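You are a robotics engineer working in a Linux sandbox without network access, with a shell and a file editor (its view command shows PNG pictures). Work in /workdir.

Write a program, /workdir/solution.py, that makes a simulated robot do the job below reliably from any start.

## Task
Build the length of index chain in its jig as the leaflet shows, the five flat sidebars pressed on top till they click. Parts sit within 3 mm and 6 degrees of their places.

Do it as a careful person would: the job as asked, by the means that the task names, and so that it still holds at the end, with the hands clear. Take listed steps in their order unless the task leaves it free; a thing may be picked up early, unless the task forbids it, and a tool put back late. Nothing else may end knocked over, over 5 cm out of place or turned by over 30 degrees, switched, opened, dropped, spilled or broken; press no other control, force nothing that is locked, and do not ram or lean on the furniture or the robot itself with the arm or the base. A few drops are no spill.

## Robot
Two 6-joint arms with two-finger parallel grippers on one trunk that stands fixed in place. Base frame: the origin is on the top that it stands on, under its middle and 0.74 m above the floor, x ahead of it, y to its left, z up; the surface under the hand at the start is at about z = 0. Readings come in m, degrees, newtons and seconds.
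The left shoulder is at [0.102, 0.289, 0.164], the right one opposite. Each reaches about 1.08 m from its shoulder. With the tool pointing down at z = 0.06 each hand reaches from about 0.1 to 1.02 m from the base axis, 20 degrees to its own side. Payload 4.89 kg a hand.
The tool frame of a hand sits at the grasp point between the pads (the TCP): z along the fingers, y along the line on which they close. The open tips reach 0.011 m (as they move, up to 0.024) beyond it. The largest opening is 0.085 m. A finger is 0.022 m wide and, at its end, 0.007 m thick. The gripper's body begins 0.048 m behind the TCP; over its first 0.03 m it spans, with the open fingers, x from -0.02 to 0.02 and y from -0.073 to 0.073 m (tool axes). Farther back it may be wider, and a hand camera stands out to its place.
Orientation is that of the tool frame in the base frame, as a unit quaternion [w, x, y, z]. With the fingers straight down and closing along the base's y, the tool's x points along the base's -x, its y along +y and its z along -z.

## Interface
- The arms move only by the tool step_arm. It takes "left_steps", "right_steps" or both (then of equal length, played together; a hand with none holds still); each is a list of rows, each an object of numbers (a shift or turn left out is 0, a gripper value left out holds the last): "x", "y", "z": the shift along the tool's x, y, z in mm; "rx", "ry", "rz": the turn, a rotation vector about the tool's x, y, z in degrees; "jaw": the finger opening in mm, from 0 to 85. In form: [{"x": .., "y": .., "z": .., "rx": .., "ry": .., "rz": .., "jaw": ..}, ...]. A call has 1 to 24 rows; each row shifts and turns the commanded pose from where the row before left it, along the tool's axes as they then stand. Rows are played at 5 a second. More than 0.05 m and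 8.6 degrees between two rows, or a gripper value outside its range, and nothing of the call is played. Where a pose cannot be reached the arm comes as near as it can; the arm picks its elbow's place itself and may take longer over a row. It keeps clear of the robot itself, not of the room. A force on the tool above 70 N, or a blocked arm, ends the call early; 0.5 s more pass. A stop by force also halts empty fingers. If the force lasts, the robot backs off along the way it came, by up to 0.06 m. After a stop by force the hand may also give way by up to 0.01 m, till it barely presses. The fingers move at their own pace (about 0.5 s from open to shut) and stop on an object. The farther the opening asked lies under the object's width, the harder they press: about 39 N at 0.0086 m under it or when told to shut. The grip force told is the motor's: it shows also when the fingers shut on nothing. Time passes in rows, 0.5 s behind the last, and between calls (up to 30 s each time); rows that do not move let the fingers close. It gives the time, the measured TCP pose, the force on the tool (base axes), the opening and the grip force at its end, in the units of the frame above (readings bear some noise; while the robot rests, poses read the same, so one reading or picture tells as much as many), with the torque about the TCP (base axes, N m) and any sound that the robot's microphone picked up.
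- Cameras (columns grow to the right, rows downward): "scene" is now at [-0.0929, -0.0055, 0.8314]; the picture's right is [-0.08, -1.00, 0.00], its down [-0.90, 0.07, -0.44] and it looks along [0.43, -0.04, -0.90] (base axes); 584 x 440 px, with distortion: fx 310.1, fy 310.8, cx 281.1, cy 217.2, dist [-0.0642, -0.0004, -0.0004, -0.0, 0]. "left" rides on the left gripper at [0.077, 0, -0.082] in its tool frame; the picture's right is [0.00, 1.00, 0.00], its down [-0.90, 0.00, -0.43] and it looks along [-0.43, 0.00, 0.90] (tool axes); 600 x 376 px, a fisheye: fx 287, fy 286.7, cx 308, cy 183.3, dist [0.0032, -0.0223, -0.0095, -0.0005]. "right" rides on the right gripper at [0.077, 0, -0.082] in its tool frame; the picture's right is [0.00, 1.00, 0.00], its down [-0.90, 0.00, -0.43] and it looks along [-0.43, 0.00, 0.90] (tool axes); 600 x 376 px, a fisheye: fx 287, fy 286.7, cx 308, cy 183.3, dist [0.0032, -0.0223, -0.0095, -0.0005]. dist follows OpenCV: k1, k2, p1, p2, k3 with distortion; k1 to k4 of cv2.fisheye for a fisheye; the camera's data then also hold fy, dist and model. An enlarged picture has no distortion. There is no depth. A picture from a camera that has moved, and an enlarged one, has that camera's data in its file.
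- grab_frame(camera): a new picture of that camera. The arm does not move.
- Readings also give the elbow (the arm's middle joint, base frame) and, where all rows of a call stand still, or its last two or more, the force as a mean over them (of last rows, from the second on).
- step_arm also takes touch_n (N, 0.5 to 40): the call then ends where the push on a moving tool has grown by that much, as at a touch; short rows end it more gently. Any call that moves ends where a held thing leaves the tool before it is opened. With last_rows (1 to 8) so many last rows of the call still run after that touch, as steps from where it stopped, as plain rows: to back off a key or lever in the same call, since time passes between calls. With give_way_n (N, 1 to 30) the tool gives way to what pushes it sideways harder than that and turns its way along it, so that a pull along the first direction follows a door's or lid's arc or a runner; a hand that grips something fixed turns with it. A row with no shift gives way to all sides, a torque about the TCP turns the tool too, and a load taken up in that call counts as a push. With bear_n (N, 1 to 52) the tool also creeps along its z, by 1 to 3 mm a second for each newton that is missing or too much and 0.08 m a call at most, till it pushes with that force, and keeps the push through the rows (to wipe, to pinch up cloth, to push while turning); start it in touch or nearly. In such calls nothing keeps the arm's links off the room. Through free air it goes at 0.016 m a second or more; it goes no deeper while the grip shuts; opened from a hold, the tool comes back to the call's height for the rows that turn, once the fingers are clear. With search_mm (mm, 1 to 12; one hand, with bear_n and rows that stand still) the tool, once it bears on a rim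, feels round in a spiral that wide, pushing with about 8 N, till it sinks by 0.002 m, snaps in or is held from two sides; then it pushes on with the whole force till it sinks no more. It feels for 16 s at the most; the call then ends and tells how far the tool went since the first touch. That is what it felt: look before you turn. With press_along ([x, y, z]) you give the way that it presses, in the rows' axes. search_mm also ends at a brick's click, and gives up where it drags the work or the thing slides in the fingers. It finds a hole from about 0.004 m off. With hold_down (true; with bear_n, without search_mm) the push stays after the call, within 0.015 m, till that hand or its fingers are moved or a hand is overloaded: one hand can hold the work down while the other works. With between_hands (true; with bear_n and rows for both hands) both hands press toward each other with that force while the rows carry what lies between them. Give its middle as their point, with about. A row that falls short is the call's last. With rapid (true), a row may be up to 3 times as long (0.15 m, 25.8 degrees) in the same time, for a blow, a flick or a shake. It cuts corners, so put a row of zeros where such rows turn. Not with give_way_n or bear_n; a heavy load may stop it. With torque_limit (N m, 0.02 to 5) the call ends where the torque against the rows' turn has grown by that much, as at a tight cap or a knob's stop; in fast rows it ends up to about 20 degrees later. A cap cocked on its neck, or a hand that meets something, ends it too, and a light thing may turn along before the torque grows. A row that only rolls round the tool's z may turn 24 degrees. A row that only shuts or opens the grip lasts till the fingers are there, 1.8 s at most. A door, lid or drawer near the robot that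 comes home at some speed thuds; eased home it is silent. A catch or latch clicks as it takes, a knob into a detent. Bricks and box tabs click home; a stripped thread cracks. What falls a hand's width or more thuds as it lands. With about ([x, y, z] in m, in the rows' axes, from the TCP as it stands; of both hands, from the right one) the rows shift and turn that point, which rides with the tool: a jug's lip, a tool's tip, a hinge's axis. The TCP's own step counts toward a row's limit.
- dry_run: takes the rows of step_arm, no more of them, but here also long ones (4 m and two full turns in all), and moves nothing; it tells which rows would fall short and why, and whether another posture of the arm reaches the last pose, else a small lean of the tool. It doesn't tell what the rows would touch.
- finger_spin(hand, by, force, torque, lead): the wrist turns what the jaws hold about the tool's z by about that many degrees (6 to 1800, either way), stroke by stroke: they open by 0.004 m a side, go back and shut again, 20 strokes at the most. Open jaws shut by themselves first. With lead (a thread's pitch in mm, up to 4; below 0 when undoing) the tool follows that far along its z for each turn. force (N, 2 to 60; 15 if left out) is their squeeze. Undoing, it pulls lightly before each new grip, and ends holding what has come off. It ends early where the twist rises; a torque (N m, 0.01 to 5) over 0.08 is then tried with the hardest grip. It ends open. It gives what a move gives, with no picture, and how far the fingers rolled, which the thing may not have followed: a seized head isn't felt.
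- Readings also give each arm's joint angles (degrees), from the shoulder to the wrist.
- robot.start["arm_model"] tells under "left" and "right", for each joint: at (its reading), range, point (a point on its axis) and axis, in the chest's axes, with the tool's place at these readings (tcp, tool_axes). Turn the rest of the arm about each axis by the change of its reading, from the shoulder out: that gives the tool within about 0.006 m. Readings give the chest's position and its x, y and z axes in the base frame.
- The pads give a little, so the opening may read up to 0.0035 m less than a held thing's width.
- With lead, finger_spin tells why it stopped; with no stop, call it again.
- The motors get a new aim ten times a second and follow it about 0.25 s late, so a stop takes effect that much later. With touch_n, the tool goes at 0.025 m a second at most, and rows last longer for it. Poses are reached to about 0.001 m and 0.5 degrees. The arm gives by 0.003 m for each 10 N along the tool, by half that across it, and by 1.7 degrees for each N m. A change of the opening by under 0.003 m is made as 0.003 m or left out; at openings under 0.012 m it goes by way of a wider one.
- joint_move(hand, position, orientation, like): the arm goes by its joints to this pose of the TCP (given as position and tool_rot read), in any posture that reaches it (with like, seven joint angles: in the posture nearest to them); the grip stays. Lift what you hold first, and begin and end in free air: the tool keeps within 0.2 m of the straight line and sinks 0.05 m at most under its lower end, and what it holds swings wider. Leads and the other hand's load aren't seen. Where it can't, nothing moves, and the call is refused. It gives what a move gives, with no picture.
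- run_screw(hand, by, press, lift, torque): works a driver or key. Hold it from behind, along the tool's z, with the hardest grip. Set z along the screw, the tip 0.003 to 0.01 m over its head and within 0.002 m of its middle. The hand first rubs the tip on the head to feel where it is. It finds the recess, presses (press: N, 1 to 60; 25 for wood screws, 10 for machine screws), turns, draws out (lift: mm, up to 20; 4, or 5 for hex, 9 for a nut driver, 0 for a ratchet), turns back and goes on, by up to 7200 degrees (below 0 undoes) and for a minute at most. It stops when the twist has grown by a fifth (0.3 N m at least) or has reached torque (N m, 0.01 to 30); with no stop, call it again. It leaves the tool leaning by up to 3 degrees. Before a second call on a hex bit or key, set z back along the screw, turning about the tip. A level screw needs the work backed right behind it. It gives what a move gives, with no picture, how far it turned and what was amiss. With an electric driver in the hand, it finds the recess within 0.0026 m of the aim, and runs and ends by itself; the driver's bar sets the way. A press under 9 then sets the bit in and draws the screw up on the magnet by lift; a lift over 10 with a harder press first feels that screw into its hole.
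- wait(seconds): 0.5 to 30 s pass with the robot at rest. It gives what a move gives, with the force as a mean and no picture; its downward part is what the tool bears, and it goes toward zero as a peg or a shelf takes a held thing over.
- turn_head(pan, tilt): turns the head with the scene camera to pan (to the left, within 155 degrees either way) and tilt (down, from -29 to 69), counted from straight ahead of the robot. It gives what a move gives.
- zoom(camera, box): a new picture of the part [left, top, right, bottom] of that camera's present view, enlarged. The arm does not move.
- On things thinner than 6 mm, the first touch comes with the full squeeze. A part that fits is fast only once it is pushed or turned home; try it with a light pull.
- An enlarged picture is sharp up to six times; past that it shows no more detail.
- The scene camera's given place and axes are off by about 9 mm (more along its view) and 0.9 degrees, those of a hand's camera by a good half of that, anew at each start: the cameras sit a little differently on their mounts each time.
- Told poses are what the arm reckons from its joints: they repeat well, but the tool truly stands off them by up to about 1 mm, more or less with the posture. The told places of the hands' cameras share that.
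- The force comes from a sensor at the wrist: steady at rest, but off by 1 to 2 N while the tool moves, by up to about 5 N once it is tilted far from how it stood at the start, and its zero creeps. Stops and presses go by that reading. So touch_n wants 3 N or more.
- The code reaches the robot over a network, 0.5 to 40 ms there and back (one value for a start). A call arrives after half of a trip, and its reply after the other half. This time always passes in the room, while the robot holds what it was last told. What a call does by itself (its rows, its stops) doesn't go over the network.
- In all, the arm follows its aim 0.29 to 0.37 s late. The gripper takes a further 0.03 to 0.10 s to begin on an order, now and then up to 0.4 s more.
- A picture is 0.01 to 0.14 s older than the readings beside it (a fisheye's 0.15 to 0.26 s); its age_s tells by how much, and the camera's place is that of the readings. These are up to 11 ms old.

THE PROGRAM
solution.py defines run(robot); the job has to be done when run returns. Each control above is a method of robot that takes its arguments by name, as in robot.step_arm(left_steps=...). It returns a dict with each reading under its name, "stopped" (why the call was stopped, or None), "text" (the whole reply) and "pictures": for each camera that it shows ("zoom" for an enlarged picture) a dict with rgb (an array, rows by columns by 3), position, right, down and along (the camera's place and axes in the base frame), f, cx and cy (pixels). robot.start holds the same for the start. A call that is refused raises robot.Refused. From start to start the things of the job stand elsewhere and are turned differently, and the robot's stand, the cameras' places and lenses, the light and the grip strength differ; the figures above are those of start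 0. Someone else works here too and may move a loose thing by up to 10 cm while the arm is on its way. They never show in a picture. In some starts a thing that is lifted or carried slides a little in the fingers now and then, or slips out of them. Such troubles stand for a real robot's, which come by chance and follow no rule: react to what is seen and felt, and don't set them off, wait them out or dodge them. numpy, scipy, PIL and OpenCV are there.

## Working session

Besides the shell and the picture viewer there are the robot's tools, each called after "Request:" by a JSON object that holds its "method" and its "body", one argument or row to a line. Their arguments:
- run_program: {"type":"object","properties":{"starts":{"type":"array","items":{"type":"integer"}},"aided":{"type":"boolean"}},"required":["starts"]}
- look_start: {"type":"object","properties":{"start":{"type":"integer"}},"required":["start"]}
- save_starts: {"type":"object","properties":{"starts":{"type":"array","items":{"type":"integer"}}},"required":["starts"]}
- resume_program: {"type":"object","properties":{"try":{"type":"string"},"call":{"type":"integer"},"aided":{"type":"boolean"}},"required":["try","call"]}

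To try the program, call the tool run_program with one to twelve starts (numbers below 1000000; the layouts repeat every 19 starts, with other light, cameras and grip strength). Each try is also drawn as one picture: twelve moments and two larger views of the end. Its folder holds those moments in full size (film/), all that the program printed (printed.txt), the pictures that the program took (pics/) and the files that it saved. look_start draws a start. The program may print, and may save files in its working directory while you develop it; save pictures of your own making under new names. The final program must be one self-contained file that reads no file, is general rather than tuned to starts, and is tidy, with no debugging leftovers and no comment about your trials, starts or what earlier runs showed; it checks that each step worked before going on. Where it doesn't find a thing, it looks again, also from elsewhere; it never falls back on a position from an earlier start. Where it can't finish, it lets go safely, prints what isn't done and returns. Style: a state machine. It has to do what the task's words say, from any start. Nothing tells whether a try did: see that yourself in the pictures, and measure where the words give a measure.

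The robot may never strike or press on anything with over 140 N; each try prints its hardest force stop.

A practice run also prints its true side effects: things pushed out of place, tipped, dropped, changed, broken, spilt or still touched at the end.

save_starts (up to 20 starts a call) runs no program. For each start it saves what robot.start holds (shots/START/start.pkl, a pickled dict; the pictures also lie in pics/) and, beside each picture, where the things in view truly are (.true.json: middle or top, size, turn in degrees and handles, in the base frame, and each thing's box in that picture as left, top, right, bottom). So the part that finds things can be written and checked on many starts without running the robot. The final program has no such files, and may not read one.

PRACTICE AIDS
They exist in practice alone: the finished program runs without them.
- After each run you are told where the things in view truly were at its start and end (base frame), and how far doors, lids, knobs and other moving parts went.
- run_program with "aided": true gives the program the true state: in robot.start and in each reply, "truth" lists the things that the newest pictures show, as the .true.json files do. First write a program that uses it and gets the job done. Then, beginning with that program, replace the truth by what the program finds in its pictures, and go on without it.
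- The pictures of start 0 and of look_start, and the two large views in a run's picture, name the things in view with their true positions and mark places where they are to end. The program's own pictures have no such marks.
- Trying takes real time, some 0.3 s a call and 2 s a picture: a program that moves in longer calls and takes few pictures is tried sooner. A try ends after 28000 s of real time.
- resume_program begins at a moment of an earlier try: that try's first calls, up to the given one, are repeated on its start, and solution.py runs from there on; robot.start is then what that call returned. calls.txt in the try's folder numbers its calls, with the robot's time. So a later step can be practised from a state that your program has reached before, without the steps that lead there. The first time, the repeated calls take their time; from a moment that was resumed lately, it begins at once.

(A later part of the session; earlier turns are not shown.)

Request:
{"method": "run_program", "body": {
  "starts": [0,1,2,3,4,5,6,7,8,9],
  "aided": true
}}

```text
start 0: the program ran to its end; ended at 36 s after 132 calls; force stops 0; side effects: none; picture: runs/013_start0/film.png
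truly, at the start (base frame, m): pin link middle [0.518, 0.361, 0.022], turned 5.0 degrees; bushed sidebar middle [0.332, 0.269, 0.014], turned 116.0 degrees; chain roller middle [0.148, 0.292, 0.009], turned 134.0 degrees; chain roller middle [0.473, 0.433, 0.009], turned -155.0 degrees; bushed sidebar middle [0.466, 0.023, 0.014], turned -10.0 degrees; chain roller middle [0.434, 0.268, 0.009], turned 88.0 degrees; chain roller middle [0.197, 0.061, 0.009], turned 153.0 degrees; bushed sidebar middle [0.158, -0.189, 0.014], turned 83.0 degrees; chain roller middle [0.446, 0.154, 0.009], turned -82.0 degrees; chain roller middle [0.523, 0.241, 0.009], turned 73.0 degrees; inner sidebar middle [0.165, -0.354, 0.016], turned -96.0 degrees; inner sidebar middle [0.225, -0.36, 0.016], turned -96.0 degrees; inner sidebar middle [0.284, -0.366, 0.016], turned -96.0 degrees; outer sidebar middle [0.344, -0.372, 0.016], turned -96.0 degrees; outer sidebar middle [0.404, -0.378, 0.016], turned -96.0 degrees; chain leaflet middle [0.647, -0.017, 0.133], turned -91.0 degrees
truly, at the end (base frame, m): pin link middle [0.518, 0.361, 0.022], turned 5.0 degrees; bushed sidebar middle [0.332, 0.269, 0.014], turned 116.0 degrees; chain roller middle [0.148, 0.292, 0.009], turned 134.0 degrees; chain roller middle [0.473, 0.433, 0.009], turned -155.0 degrees; bushed sidebar middle [0.466, 0.023, 0.014], turned -10.0 degrees; chain roller middle [0.434, 0.268, 0.009], turned 88.0 degrees; chain roller middle [0.197, 0.061, 0.009], turned 153.0 degrees; bushed sidebar middle [0.158, -0.189, 0.014], turned 83.0 degrees; chain roller middle [0.446, 0.154, 0.009], turned -82.0 degrees; chain roller middle [0.523, 0.241, 0.009], turned 73.0 degrees; inner sidebar middle [0.165, -0.354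, 0.016], turned -96.0 degrees; inner sidebar middle [0.225, -0.36, 0.016], turned -96.0 degrees; inner sidebar middle [0.284, -0.366, 0.016], turned -96.0 degrees; outer sidebar middle [0.344, -0.372, 0.016], turned -96.0 degrees; outer sidebar middle [0.404, -0.378, 0.016], turned -96.0 degrees
roller [148. 292. 134.] [717, 155] [('r', 90, (0, 0)), ('r', 135, (0, 0)), ('r', 270, (0, 0)), ('l', 315, (22, 0))]
inner sidebar [ 165. -354.  -96.] [124, 781] []
inner sidebar [ 225. -360.  -96.] [176, 797] [('l', -96, (0, 0)), ('l', 84, (0, 0))]

start 1: the program ran to its end; ended at 31 s after 55 calls; force stops 0; side effects: none; picture: runs/013_start1/film.png
truly, at the start (base frame, m): pin link middle [0.408, 0.374, 0.022], turned -148.0 degrees; bushed sidebar middle [0.084, 0.012, 0.014], turned -101.0 degrees; chain roller middle [0.274, 0.235, 0.009], turned -166.0 degrees; chain roller middle [0.173, 0.253, 0.009], turned 3.0 degrees; bushed sidebar middle [0.451, -0.08, 0.014], turned -104.0 degrees; chain roller middle [0.416, 0.068, 0.009], turned -57.0 degrees; chain roller middle [0.425, 0.188, 0.009], turned 84.0 degrees; bushed sidebar middle [0.22, 0.01, 0.014], turned -139.0 degrees; chain roller middle [0.551, 0.248, 0.009], turned 12.0 degrees; chain roller middle [0.322, 0.327, 0.009], turned -175.0 degrees; inner sidebar middle [0.354, -0.425, 0.016], turned -106.0 degrees; inner sidebar middle [0.411, -0.441, 0.016], turned -106.0 degrees; inner sidebar middle [0.469, -0.458, 0.016], turned -106.0 degrees; outer sidebar middle [0.526, -0.475, 0.016], turned -106.0 degrees; outer sidebar middle [0.584, -0.492, 0.016], turned -106.0 degrees; chain leaflet middle [0.682, -0.069, 0.133], turned -78.0 degrees
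truly, at the end (base frame, m): pin link middle [0.408, 0.374, 0.022], turned -148.0 degrees; bushed sidebar middle [0.084, 0.012, 0.014], turned -101.0 degrees; chain roller middle [0.274, 0.235, 0.009], turned -166.0 degrees; chain roller middle [0.173, 0.253, 0.009], turned 3.0 degrees; bushed sidebar middle [0.451, -0.08, 0.014], turned -104.0 degrees; chain roller middle [0.416, 0.068, 0.009], turned -57.0 degrees; chain roller middle [0.425, 0.188, 0.009], turned 84.0 degrees; bushed sidebar middle [0.22, 0.01, 0.014], turned -139.0 degrees; chain roller middle [0.551, 0.248, 0.009], turned 12.0 degrees; chain roller middle [0.322, 0.327, 0.009], turned -175.0 degrees; inner sidebar middle [0.354, -0.425, 0.016], turned -106.0 degrees; inner sidebar middle [0.411, -0.441, 0.016], turned -106.0 degrees; inner sidebar middle [0.469, -0.458, 0.016], turned -106.0 degrees; outer sidebar middle [0.526, -0.475, 0.016], turned -106.0 degrees; outer sidebar middle [0.584, -0.492, 0.016], turned -106.0 degrees
bushed sidebar [  84.   12. -101.] [432, 409] []

start 2: the program ran to its end; ended at 28 s after 65 calls; force stops 0; side effects: none; picture: runs/013_start2/film.png
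truly, at the start (base frame, m): pin link middle [0.077, 0.249, 0.022], turned -176.0 degrees; bushed sidebar middle [0.433, 0.341, 0.014], turned -177.0 degrees; chain roller middle [0.179, 0.186, 0.009], turned 120.0 degrees; chain roller middle [0.45, 0.123, 0.009], turned 6.0 degrees; bushed sidebar middle [0.502, 0.022, 0.014], turned 93.0 degrees; chain roller middle [0.283, 0.224, 0.009], turned -106.0 degrees; chain roller middle [0.298, 0.301, 0.009], turned -165.0 degrees; bushed sidebar middle [0.135, 0.034, 0.014], turned 93.0 degrees; chain roller middle [0.141, -0.146, 0.009], turned -83.0 degrees; chain roller middle [0.462, -0.099, 0.009], turned -3.0 degrees; inner sidebar middle [0.303, -0.395, 0.016], turned -95.0 degrees; inner sidebar middle [0.362, -0.4, 0.016], turned -95.0 degrees; inner sidebar middle [0.422, -0.406, 0.016], turned -95.0 degrees; outer sidebar middle [0.482, -0.411, 0.016], turned -95.0 degrees; outer sidebar middle [0.542, -0.416, 0.016], turned -95.0 degrees; chain leaflet middle [0.652, -0.034, 0.133], turned -84.0 degrees
truly, at the end (base frame, m): pin link middle [0.077, 0.249, 0.022], turned -176.0 degrees; bushed sidebar middle [0.433, 0.341, 0.014], turned -177.0 degrees; chain roller middle [0.179, 0.186, 0.009], turned 120.0 degrees; chain roller middle [0.45, 0.123, 0.009], turned 6.0 degrees; bushed sidebar middle [0.502, 0.022, 0.014], turned 93.0 degrees; chain roller middle [0.283, 0.224, 0.009], turned -106.0 degrees; chain roller middle [0.298, 0.301, 0.009], turned -165.0 degrees; bushed sidebar middle [0.135, 0.034, 0.014], turned 93.0 degrees; chain roller middle [0.141, -0.146, 0.009], turned -83.0 degrees; chain roller middle [0.462, -0.099, 0.009], turned -3.0 degrees; inner sidebar middle [0.303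, -0.395, 0.016], turned -95.0 degrees; inner sidebar middle [0.362, -0.4, 0.016], turned -95.0 degrees; inner sidebar middle [0.422, -0.406, 0.016], turned -95.0 degrees; outer sidebar middle [0.482, -0.411, 0.016], turned -95.0 degrees; outer sidebar middle [0.542, -0.416, 0.016], turned -95.0 degrees
pin link [  77.  249. -176.] [669, 172] [('r', -176, (0, 0)), ('r', 4, (0, 0))]
bushed sidebar [135.  34.  93.] [460, 393] [('r', 93, (0, 0)), ('r', 273, (0, 0)), ('l', 93, (0, 0)), ('l', 273, (0, 0))]
roller [ 141. -146.  -83.] [286, 572] [('r', 0, (0, 0)), ('r', 45, (0, 0)), ('r', 90, (0, 0)), ('r', 135, (0, 0)), ('r', 180, (0, 0)), ('r', 270, (0, 0)), ('r', 315, (0, 0)), ('l', 0, (0, 0)), ('l', 45, (0, 0)), ('l', 90, (0, 0)), ('l', 135, (0, 0)), ('l', 180, (0, 0)), ('l', 225, (0, 0)), ('l', 270, (0, 0)), ('l', 315, (0, 0))]

start 3: the program ran to its end; ended at 31 s after 71 calls; force stops 0; side effects: none; picture: runs/013_start3/film.png
truly, at the start (base frame, m): pin link middle [0.37, 0.036, 0.022], turned 75.0 degrees; bushed sidebar middle [0.118, 0.012, 0.014], turned 47.0 degrees; chain roller middle [0.417, 0.372, 0.009], turned 78.0 degrees; chain roller middle [0.297, 0.236, 0.009], turned 156.0 degrees; bushed sidebar middle [0.168, -0.152, 0.014], turned 87.0 degrees; chain roller middle [-0.002, 0.126, 0.009], turned -20.0 degrees; chain roller middle [0.374, 0.266, 0.009], turned 112.0 degrees; bushed sidebar middle [0.401, -0.191, 0.014], turned -53.0 degrees; chain roller middle [0.473, 0.238, 0.009], turned 122.0 degrees; chain roller middle [0.425, 0.168, 0.009], turned -66.0 degrees; inner sidebar middle [0.274, -0.411, 0.016], turned -93.0 degrees; inner sidebar middle [0.334, -0.414, 0.016], turned -93.0 degrees; inner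 sidebar middle [0.394, -0.417, 0.016], turned -93.0 degrees; outer sidebar middle [0.453, -0.421, 0.016], turned -93.0 degrees; outer sidebar middle [0.513, -0.424, 0.016], turned -93.0 degrees; parts bin middle [0.674, 0.45, 0.038], turned -87.0 degrees
truly, at the end (base frame, m): pin link middle [0.37, 0.036, 0.022], turned 75.0 degrees; bushed sidebar middle [0.118, 0.012, 0.014], turned 47.0 degrees; chain roller middle [0.417, 0.372, 0.009], turned 78.0 degrees; chain roller middle [0.297, 0.236, 0.009], turned 156.0 degrees; bushed sidebar middle [0.168, -0.152, 0.014], turned 87.0 degrees; chain roller middle [-0.002, 0.126, 0.009], turned -20.0 degrees; chain roller middle [0.374, 0.266, 0.009], turned 112.0 degrees; bushed sidebar middle [0.401, -0.191, 0.014], turned -53.0 degrees; chain roller middle [0.473, 0.238, 0.009], turned 122.0 degrees; chain roller middle [0.425, 0.168, 0.009], turned -66.0 degrees; inner sidebar middle [0.274, -0.411, 0.016], turned -93.0 degrees; inner sidebar middle [0.334, -0.414, 0.016], turned -93.0 degrees; inner sidebar middle [0.394, -0.417, 0.016], turned -93.0 degrees; outer sidebar middle [0.453, -0.421, 0.016], turned -93.0 degrees; outer sidebar middle [0.513, -0.424, 0.016], turned -93.0 degrees
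bushed sidebar [118.  12.  47.] [436, 412] [('r', 47, (0, 0)), ('r', 227, (0, 0)), ('l', 47, (0, 0)), ('l', 227, (0, 0))]
roller [ -2. 126. -20.] [549, 301] [('r', 0, (15, 0)), ('r', 45, (15, 0)), ('r', 90, (15, 0)), ('r', 315, (15, 0)), ('l', 0, (0, 0)), ('l', 45, (0, 0)), ('l', 90, (0, 0)), ('l', 135, (0, 0)), ('l', 180, (0, 0)), ('l', 225, (0, 0)), ('l', 270, (0, 0)), ('l', 315, (0, 0))]

start 4: the program ran to its end; ended at 33 s after 98 calls; force stops 0; side effects: none; picture: runs/013_start4/film.png
truly, at the start (base frame, m): pin link middle [0.307, 0.354, 0.022], turned 111.0 degrees; bushed sidebar middle [0.444, -0.224, 0.014], turned 168.0 degrees; chain roller middle [0.21, 0.144, 0.009], turned -157.0 degrees; chain roller middle [0.468, 0.222, 0.009], turned -156.0 degrees; bushed sidebar middle [0.408, -0.124, 0.014], turned 172.0 degrees; chain roller middle [0.107, 0.179, 0.009], turned -148.0 degrees; chain roller middle [0.205, 0.313, 0.009], turned 66.0 degrees; bushed sidebar middle [0.196, -0.305, 0.014], turned -129.0 degrees; chain roller middle [0.194, 0.222, 0.009], turned 17.0 degrees; chain roller middle [0.361, 0.176, 0.009], turned 49.0 degrees; inner sidebar middle [0.328, -0.38, 0.016], turned -81.0 degrees; inner sidebar middle [0.387, -0.371, 0.016], turned -81.0 degrees; inner sidebar middle [0.446, -0.362, 0.016], turned -81.0 degrees; outer sidebar middle [0.506, -0.353, 0.016], turned -81.0 degrees; outer sidebar middle [0.565, -0.344, 0.016], turned -81.0 degrees; chain leaflet middle [0.625, -0.06, 0.133], turned -93.0 degrees
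truly, at the end (base frame, m): pin link middle [0.307, 0.354, 0.022], turned 111.0 degrees; bushed sidebar middle [0.444, -0.224, 0.014], turned 168.0 degrees; chain roller middle [0.21, 0.144, 0.009], turned -157.0 degrees; chain roller middle [0.468, 0.222, 0.009], turned -156.0 degrees; bushed sidebar middle [0.408, -0.124, 0.014], turned 172.0 degrees; chain roller middle [0.107, 0.179, 0.009], turned -148.0 degrees; chain roller middle [0.205, 0.313, 0.009], turned 66.0 degrees; bushed sidebar middle [0.196, -0.305, 0.014], turned -129.0 degrees; chain roller middle [0.194, 0.222, 0.009], turned 17.0 degrees; chain roller middle [0.361, 0.176, 0.009], turned 49.0 degrees; inner sidebar middle [0.328, -0.38, 0.016], turned -81.0 degrees; inner sidebar middle [0.387, -0.371, 0.016], turned -81.0 degrees; inner sidebar middle [0.446, -0.362, 0.016], turned -81.0 degrees; outer sidebar middle [0.506, -0.353, 0.016], turned -81.0 degrees; outer sidebar middle [0.565, -0.344, 0.016], turned -81.0 degrees
roller [ 107.  179. -148.] [601, 246] [('r', 0, (0, 0)), ('r', 45, (0, 0)), ('r', 90, (0, 0)), ('r', 135, (0, 0)), ('r', 180, (0, 0)), ('r', 225, (0, 0)), ('r', 270, (0, 0)), ('r', 315, (0, 0)), ('l', 0, (8, 0)), ('l', 225, (8, 0)), ('l', 270, (8, 0)), ('l', 315, (8, 0))]
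roller [205. 313.  66.] [747, 180] [('r', 0, (0, 0)), ('r', 45, (0, 0)), ('r', 90, (0, 0)), ('r', 135, (0, 0)), ('r', 180, (0, 0)), ('r', 225, (0, 0)), ('r', 270, (0, 0)), ('r', 315, (0, 0)), ('l', 315, (15, 0))]
bushed sidebar [ 196. -305. -129.] [178, 738] [('r', 51, (15, 0)), ('l', -129, (0, 0)), ('l', 51, (0, 0))]

start 5: the program ran to its end; ended at 32 s after 90 calls; force stops 0; side effects: none; picture: runs/013_start5/film.png
truly, at the start (base frame, m): pin link middle [0.469, 0.162, 0.022], turned 32.0 degrees; bushed sidebar middle [0.441, -0.009, 0.014], turned 180.0 degrees; chain roller middle [0.134, 0.262, 0.009], turned -160.0 degrees; chain roller middle [0.328, 0.367, 0.009], turned -127.0 degrees; bushed sidebar middle [0.492, -0.102, 0.014], turned 65.0 degrees; chain roller middle [0.241, -0.033, 0.009], turned -15.0 degrees; chain roller middle [0.227, 0.074, 0.009], turned 69.0 degrees; bushed sidebar middle [0.488, -0.265, 0.014], turned -28.0 degrees; chain roller middle [0.309, 0.268, 0.009], turned -68.0 degrees; chain roller middle [0.094, 0.12, 0.009], turned -58.0 degrees; inner sidebar middle [0.359, -0.508, 0.016], turned -65.0 degrees; inner sidebar middle [0.413, -0.483, 0.016], turned -65.0 degrees; inner sidebar middle [0.468, -0.458, 0.016], turned -65.0 degrees; outer sidebar middle [0.522, -0.432, 0.016], turned -65.0 degrees; outer sidebar middle [0.577, -0.407, 0.016], turned -65.0 degrees; chain leaflet middle [0.667, -0.049, 0.133], turned -91.0 degrees
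truly, at the end (base frame, m): pin link middle [0.469, 0.162, 0.022], turned 32.0 degrees; bushed sidebar middle [0.441, -0.009, 0.014], turned 180.0 degrees; chain roller middle [0.134, 0.262, 0.009], turned -160.0 degrees; chain roller middle [0.328, 0.367, 0.009], turned -127.0 degrees; bushed sidebar middle [0.492, -0.102, 0.014], turned 65.0 degrees; chain roller middle [0.241, -0.033, 0.009], turned -15.0 degrees; chain roller middle [0.227, 0.074, 0.009], turned 69.0 degrees; bushed sidebar middle [0.488, -0.265, 0.014], turned -28.0 degrees; chain roller middle [0.309, 0.268, 0.009], turned -68.0 degrees; chain roller middle [0.094, 0.12, 0.009], turned -58.0 degrees; inner sidebar middle [0.359, -0.508, 0.016], turned -65.0 degrees; inner sidebar middle [0.413, -0.483, 0.016], turned -65.0 degrees; inner sidebar middle [0.468, -0.458, 0.016], turned -65.0 degrees; outer sidebar middle [0.522, -0.432, 0.016], turned -65.0 degrees; outer sidebar middle [0.577, -0.407, 0.016], turned -65.0 degrees
roller [ 134.  262. -160.] [686, 175] [('r', 0, (0, 0)), ('r', 45, (0, 0)), ('r', 90, (0, 0)), ('r', 135, (0, 0)), ('r', 225, (0, 0)), ('r', 270, (0, 0)), ('r', 315, (0, 0)), ('l', 135, (-15, 0))]
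roller [ 94. 120. -58.] [541, 302] [('r', 0, (0, 0)), ('r', 45, (0, 0)), ('r', 90, (0, 0)), ('r', 135, (0, 0)), ('r', 180, (0, 0)), ('r', 225, (0, 0)), ('r', 270, (0, 0)), ('r', 315, (0, 0)), ('l', 0, (0, 0)), ('l', 45, (0, 0)), ('l', 90, (0, 0)), ('l', 135, (0, 0)), ('l', 180, (0, 0)), ('l', 225, (0, 0)), ('l', 270, (0, 0)), ('l', 315, (0, 0))]

start 6: the program ran to its end; ended at 33 s after 122 calls; force stops 0; side effects: none; picture: runs/013_start6/film.png
truly, at the start (base frame, m): pin link middle [0.13, 0.022, 0.022], turned 16.0 degrees; bushed sidebar middle [0.307, 0.337, 0.014], turned 89.0 degrees; chain roller middle [0.412, 0.196, 0.009], turned -135.0 degrees; chain roller middle [0.24, 0.45, 0.009], turned -33.0 degrees; bushed sidebar middle [0.481, 0.005, 0.014], turned 99.0 degrees; chain roller middle [0.463, 0.405, 0.009], turned -97.0 degrees; chain roller middle [0.299, 0.225, 0.009], turned -12.0 degrees; bushed sidebar middle [0.429, -0.113, 0.014], turned -93.0 degrees; chain roller middle [0.217, 0.363, 0.009], turned 58.0 degrees; chain roller middle [0.224, 0.126, 0.009], turned -110.0 degrees; inner sidebar middle [0.409, -0.296, 0.016], turned -111.0 degrees; inner sidebar middle [0.465, -0.318, 0.016], turned -111.0 degrees; inner sidebar middle [0.521, -0.339, 0.016], turned -111.0 degrees; outer sidebar middle [0.577, -0.361, 0.016], turned -111.0 degrees; outer sidebar middle [0.633, -0.383, 0.016], turned -111.0 degrees; chain leaflet middle [0.673, 0.044, 0.133], turned -89.0 degrees
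truly, at the end (base frame, m): pin link middle [0.13, 0.022, 0.022], turned 16.0 degrees; bushed sidebar middle [0.307, 0.337, 0.014], turned 89.0 degrees; chain roller middle [0.412, 0.196, 0.009], turned -135.0 degrees; chain roller middle [0.24, 0.45, 0.009], turned -33.0 degrees; bushed sidebar middle [0.481, 0.005, 0.014], turned 99.0 degrees; chain roller middle [0.463, 0.405, 0.009], turned -97.0 degrees; chain roller middle [0.299, 0.225, 0.009], turned -12.0 degrees; bushed sidebar middle [0.429, -0.113, 0.014], turned -93.0 degrees; chain roller middle [0.217, 0.363, 0.009], turned 58.0 degrees; chain roller middle [0.224, 0.126, 0.009], turned -110.0 degrees; inner sidebar middle [0.409, -0.296, 0.016], turned -111.0 degrees; inner sidebar middle [0.465, -0.318, 0.016], turned -111.0 degrees; inner sidebar middle [0.521, -0.339, 0.016], turned -111.0 degrees; outer sidebar middle [0.577, -0.361, 0.016], turned -111.0 degrees; outer sidebar middle [0.633, -0.383, 0.016], turned -111.0 degrees
pin link [130.  22.  16.] [448, 404] [('r', 16, (0, 0)), ('r', 196, (0, 0)), ('l', 16, (0, 0)), ('l', 196, (0, 0))]
roller [240. 450. -33.] [889, 183] [('r', 0, (8, 0)), ('r', 270, (8, 0)), ('r', 315, (8, 0)), ('l', 0, (15, 0))]
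roller [217. 363.  58.] [799, 167] [('r', 90, (0, 0)), ('r', 135, (0, 0)), ('r', 180, (0, 0)), ('r', 225, (0, 0)), ('r', 270, (0, 0)), ('l', 0, (22, 0)), ('l', 315, (22, 0))]

start 7: the program ran to its end; ended at 32 s after 74 calls; force stops 0; side effects: none; picture: runs/013_start7/film.png
truly, at the start (base frame, m): pin link middle [0.193, 0.088, 0.022], turned 137.0 degrees; bushed sidebar middle [0.468, -0.004, 0.014], turned -7.0 degrees; chain roller middle [0.221, 0.38, 0.009], turned 150.0 degrees; chain roller middle [0.387, 0.236, 0.009], turned -120.0 degrees; bushed sidebar middle [0.31, 0.289, 0.014], turned -96.0 degrees; chain roller middle [0.247, 0.261, 0.009], turned 152.0 degrees; chain roller middle [0.428, 0.376, 0.009], turned 83.0 degrees; bushed sidebar middle [0.511, -0.117, 0.014], turned -101.0 degrees; chain roller middle [0.177, 0.213, 0.009], turned -117.0 degrees; chain roller middle [0.304, 0.383, 0.009], turned 110.0 degrees; inner sidebar middle [0.34, -0.412, 0.016], turned -67.0 degrees; inner sidebar middle [0.395, -0.389, 0.016], turned -67.0 degrees; inner sidebar middle [0.45, -0.365, 0.016], turned -67.0 degrees; outer sidebar middle [0.505, -0.342, 0.016], turned -67.0 degrees; outer sidebar middle [0.56, -0.318, 0.016], turned -67.0 degrees; chain leaflet middle [0.655, -0.031, 0.133], turned -92.0 degrees
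truly, at the end (base frame, m): pin link middle [0.193, 0.088, 0.022], turned 137.0 degrees; bushed sidebar middle [0.468, -0.004, 0.014], turned -7.0 degrees; chain roller middle [0.221, 0.38, 0.009], turned 150.0 degrees; chain roller middle [0.387, 0.236, 0.009], turned -120.0 degrees; bushed sidebar middle [0.31, 0.289, 0.014], turned -96.0 degrees; chain roller middle [0.247, 0.261, 0.009], turned 152.0 degrees; chain roller middle [0.428, 0.376, 0.009], turned 83.0 degrees; bushed sidebar middle [0.511, -0.117, 0.014], turned -101.0 degrees; chain roller middle [0.177, 0.213, 0.009], turned -117.0 degrees; chain roller middle [0.304, 0.383, 0.009], turned 110.0 degrees; inner sidebar middle [0.34, -0.412, 0.016], turned -67.0 degrees; inner sidebar middle [0.395, -0.389, 0.016], turned -67.0 degrees; inner sidebar middle [0.45, -0.365, 0.016], turned -67.0 degrees; outer sidebar middle [0.505, -0.342, 0.016], turned -67.0 degrees; outer sidebar middle [0.56, -0.318, 0.016], turned -67.0 degrees
roller [221. 380. 150.] [816, 166] [('r', 90, (0, 0)), ('r', 135, (0, 0)), ('r', 180, (0, 0)), ('r', 270, (0, 0)), ('l', 0, (22, 0)), ('l', 315, (22, 0))]

start 8: the program ran to its end; ended at 36 s after 135 calls; force stops 0; side effects: none; picture: runs/013_start8/film.png
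truly, at the start (base frame, m): pin link middle [0.528, 0.264, 0.022], turned -145.0 degrees; bushed sidebar middle [0.494, -0.061, 0.014], turned 48.0 degrees; chain roller middle [0.368, 0.342, 0.009], turned 174.0 degrees; chain roller middle [0.361, 0.243, 0.009], turned -23.0 degrees; bushed sidebar middle [0.467, -0.281, 0.014], turned -103.0 degrees; chain roller middle [0.216, 0.016, 0.009], turned -87.0 degrees; chain roller middle [0.036, 0.135, 0.009], turned -177.0 degrees; bushed sidebar middle [0.403, -0.162, 0.014], turned 80.0 degrees; chain roller middle [0.422, 0.043, 0.009], turned -90.0 degrees; chain roller middle [0.103, 0.044, 0.009], turned -131.0 degrees; inner sidebar middle [0.201, -0.444, 0.016], turned -94.0 degrees; inner sidebar middle [0.261, -0.448, 0.016], turned -94.0 degrees; inner sidebar middle [0.32, -0.453, 0.016], turned -94.0 degrees; outer sidebar middle [0.38, -0.457, 0.016], turned -94.0 degrees; outer sidebar middle [0.44, -0.462, 0.016], turned -94.0 degrees; spacer middle [0.704, 0.42, 0.013], turned -116.0 degrees
truly, at the end (base frame, m): pin link middle [0.528, 0.264, 0.022], turned -145.0 degrees; bushed sidebar middle [0.494, -0.061, 0.014], turned 48.0 degrees; chain roller middle [0.368, 0.342, 0.009], turned 174.0 degrees; chain roller middle [0.361, 0.243, 0.009], turned -23.0 degrees; bushed sidebar middle [0.467, -0.281, 0.014], turned -103.0 degrees; chain roller middle [0.216, 0.016, 0.009], turned -87.0 degrees; chain roller middle [0.036, 0.135, 0.009], turned -177.0 degrees; bushed sidebar middle [0.403, -0.162, 0.014], turned 80.0 degrees; chain roller middle [0.422, 0.043, 0.009], turned -90.0 degrees; chain roller middle [0.103, 0.044, 0.009], turned -131.0 degrees; inner sidebar middle [0.201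, -0.444, 0.016], turned -94.0 degrees; inner sidebar middle [0.261, -0.448, 0.016], turned -94.0 degrees; inner sidebar middle [0.32, -0.453, 0.016], turned -94.0 degrees; outer sidebar middle [0.38, -0.457, 0.016], turned -94.0 degrees; outer sidebar middle [0.44, -0.462, 0.016], turned -94.0 degrees
roller [  36.  135. -177.] [555, 286] [('r', 0, (8, 0)), ('r', 45, (8, 0)), ('r', 90, (8, 0)), ('r', 315, (8, 0)), ('l', 0, (0, 0)), ('l', 45, (0, 0)), ('l', 90, (0, 0)), ('l', 135, (0, 0)), ('l', 180, (0, 0)), ('l', 225, (0, 0)), ('l', 270, (0, 0)), ('l', 315, (0, 0))]
roller [ 103.   44. -131.] [466, 379] [('r', 0, (0, 0)), ('r', 45, (0, 0)), ('r', 90, (0, 0)), ('r', 135, (0, 0)), ('r', 180, (0, 0)), ('r', 225, (0, 0)), ('r', 270, (0, 0)), ('r', 315, (0, 0)), ('l', 0, (0, 0)), ('l', 45, (0, 0)), ('l', 90, (0, 0)), ('l', 135, (0, 0)), ('l', 180, (0, 0)), ('l', 225, (0, 0)), ('l', 270, (0, 0)), ('l', 315, (0, 0))]
inner sidebar [ 201. -444.  -94.] [143, 876] []
inner sidebar [ 261. -448.  -94.] [203, 891] [('r', 86, (0, 10)), ('l', -94, (0, 0)), ('l', 86, (0, 0))]
inner sidebar [ 320. -453.  -94.] [262, 911] [('r', -94, (0, 0)), ('r', 86, (0, 0)), ('l', -94, (0, 0)), ('l', 86, (0, 0))]

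start 9: the program ran to its end; ended at 32 s after 68 calls; force stops 0; side effects: none; picture: runs/013_start9/film.png
truly, at the start (base frame, m): pin link middle [0.528, 0.222, 0.022], turned 74.0 degrees; bushed sidebar middle [0.432, 0.086, 0.014], turned -67.0 degrees; chain roller middle [0.266, 0.138, 0.009], turned -88.0 degrees; chain roller middle [0.161, 0.267, 0.009], turned -88.0 degrees; bushed sidebar middle [0.178, -0.13, 0.014], turned -82.0 degrees; chain roller middle [0.213, 0.03, 0.009], turned 74.0 degrees; chain roller middle [0.326, 0.408, 0.009], turned -35.0 degrees; bushed sidebar middle [0.467, -0.238, 0.014], turned 93.0 degrees; chain roller middle [0.343, 0.176, 0.009], turned -77.0 degrees; chain roller middle [0.327, 0.299, 0.009], turned 103.0 degrees; inner sidebar middle [0.395, -0.433, 0.016], turned -95.0 degrees; inner sidebar middle [0.455, -0.438, 0.016], turned -95.0 degrees; inner sidebar middle [0.514, -0.443, 0.016], turned -95.0 degrees; outer sidebar middle [0.574, -0.448, 0.016], turned -95.0 degrees; outer sidebar middle [0.634, -0.453, 0.016], turned -95.0 degrees; chain leaflet middle [0.659, -0.089, 0.133], turned -79.0 degrees
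truly, at the end (base frame, m): pin link middle [0.528, 0.222, 0.022], turned 74.0 degrees; bushed sidebar middle [0.432, 0.086, 0.014], turned -67.0 degrees; chain roller middle [0.266, 0.138, 0.009], turned -88.0 degrees; chain roller middle [0.161, 0.267, 0.009], turned -88.0 degrees; bushed sidebar middle [0.178, -0.13, 0.014], turned -82.0 degrees; chain roller middle [0.213, 0.03, 0.009], turned 74.0 degrees; chain roller middle [0.326, 0.408, 0.009], turned -35.0 degrees; bushed sidebar middle [0.467, -0.238, 0.014], turned 93.0 degrees; chain roller middle [0.343, 0.176, 0.009], turned -77.0 degrees; chain roller middle [0.327, 0.299, 0.009], turned 103.0 degrees; inner sidebar middle [0.395, -0.433, 0.016], turned -95.0 degrees; inner sidebar middle [0.455, -0.438, 0.016], turned -95.0 degrees; inner sidebar middle [0.514, -0.443, 0.016], turned -95.0 degrees; outer sidebar middle [0.574, -0.448, 0.016], turned -95.0 degrees; outer sidebar middle [0.634, -0.453, 0.016], turned -95.0 degrees
roller [161. 267. -88.] [694, 183] [('r', 0, (0, 0)), ('r', 45, (0, 0)), ('r', 90, (0, 0)), ('r', 135, (0, 0)), ('r', 180, (0, 0)), ('r', 225, (0, 0)), ('r', 270, (0, 0)), ('r', 315, (0, 0)), ('l', 315, (15, 0))]
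```

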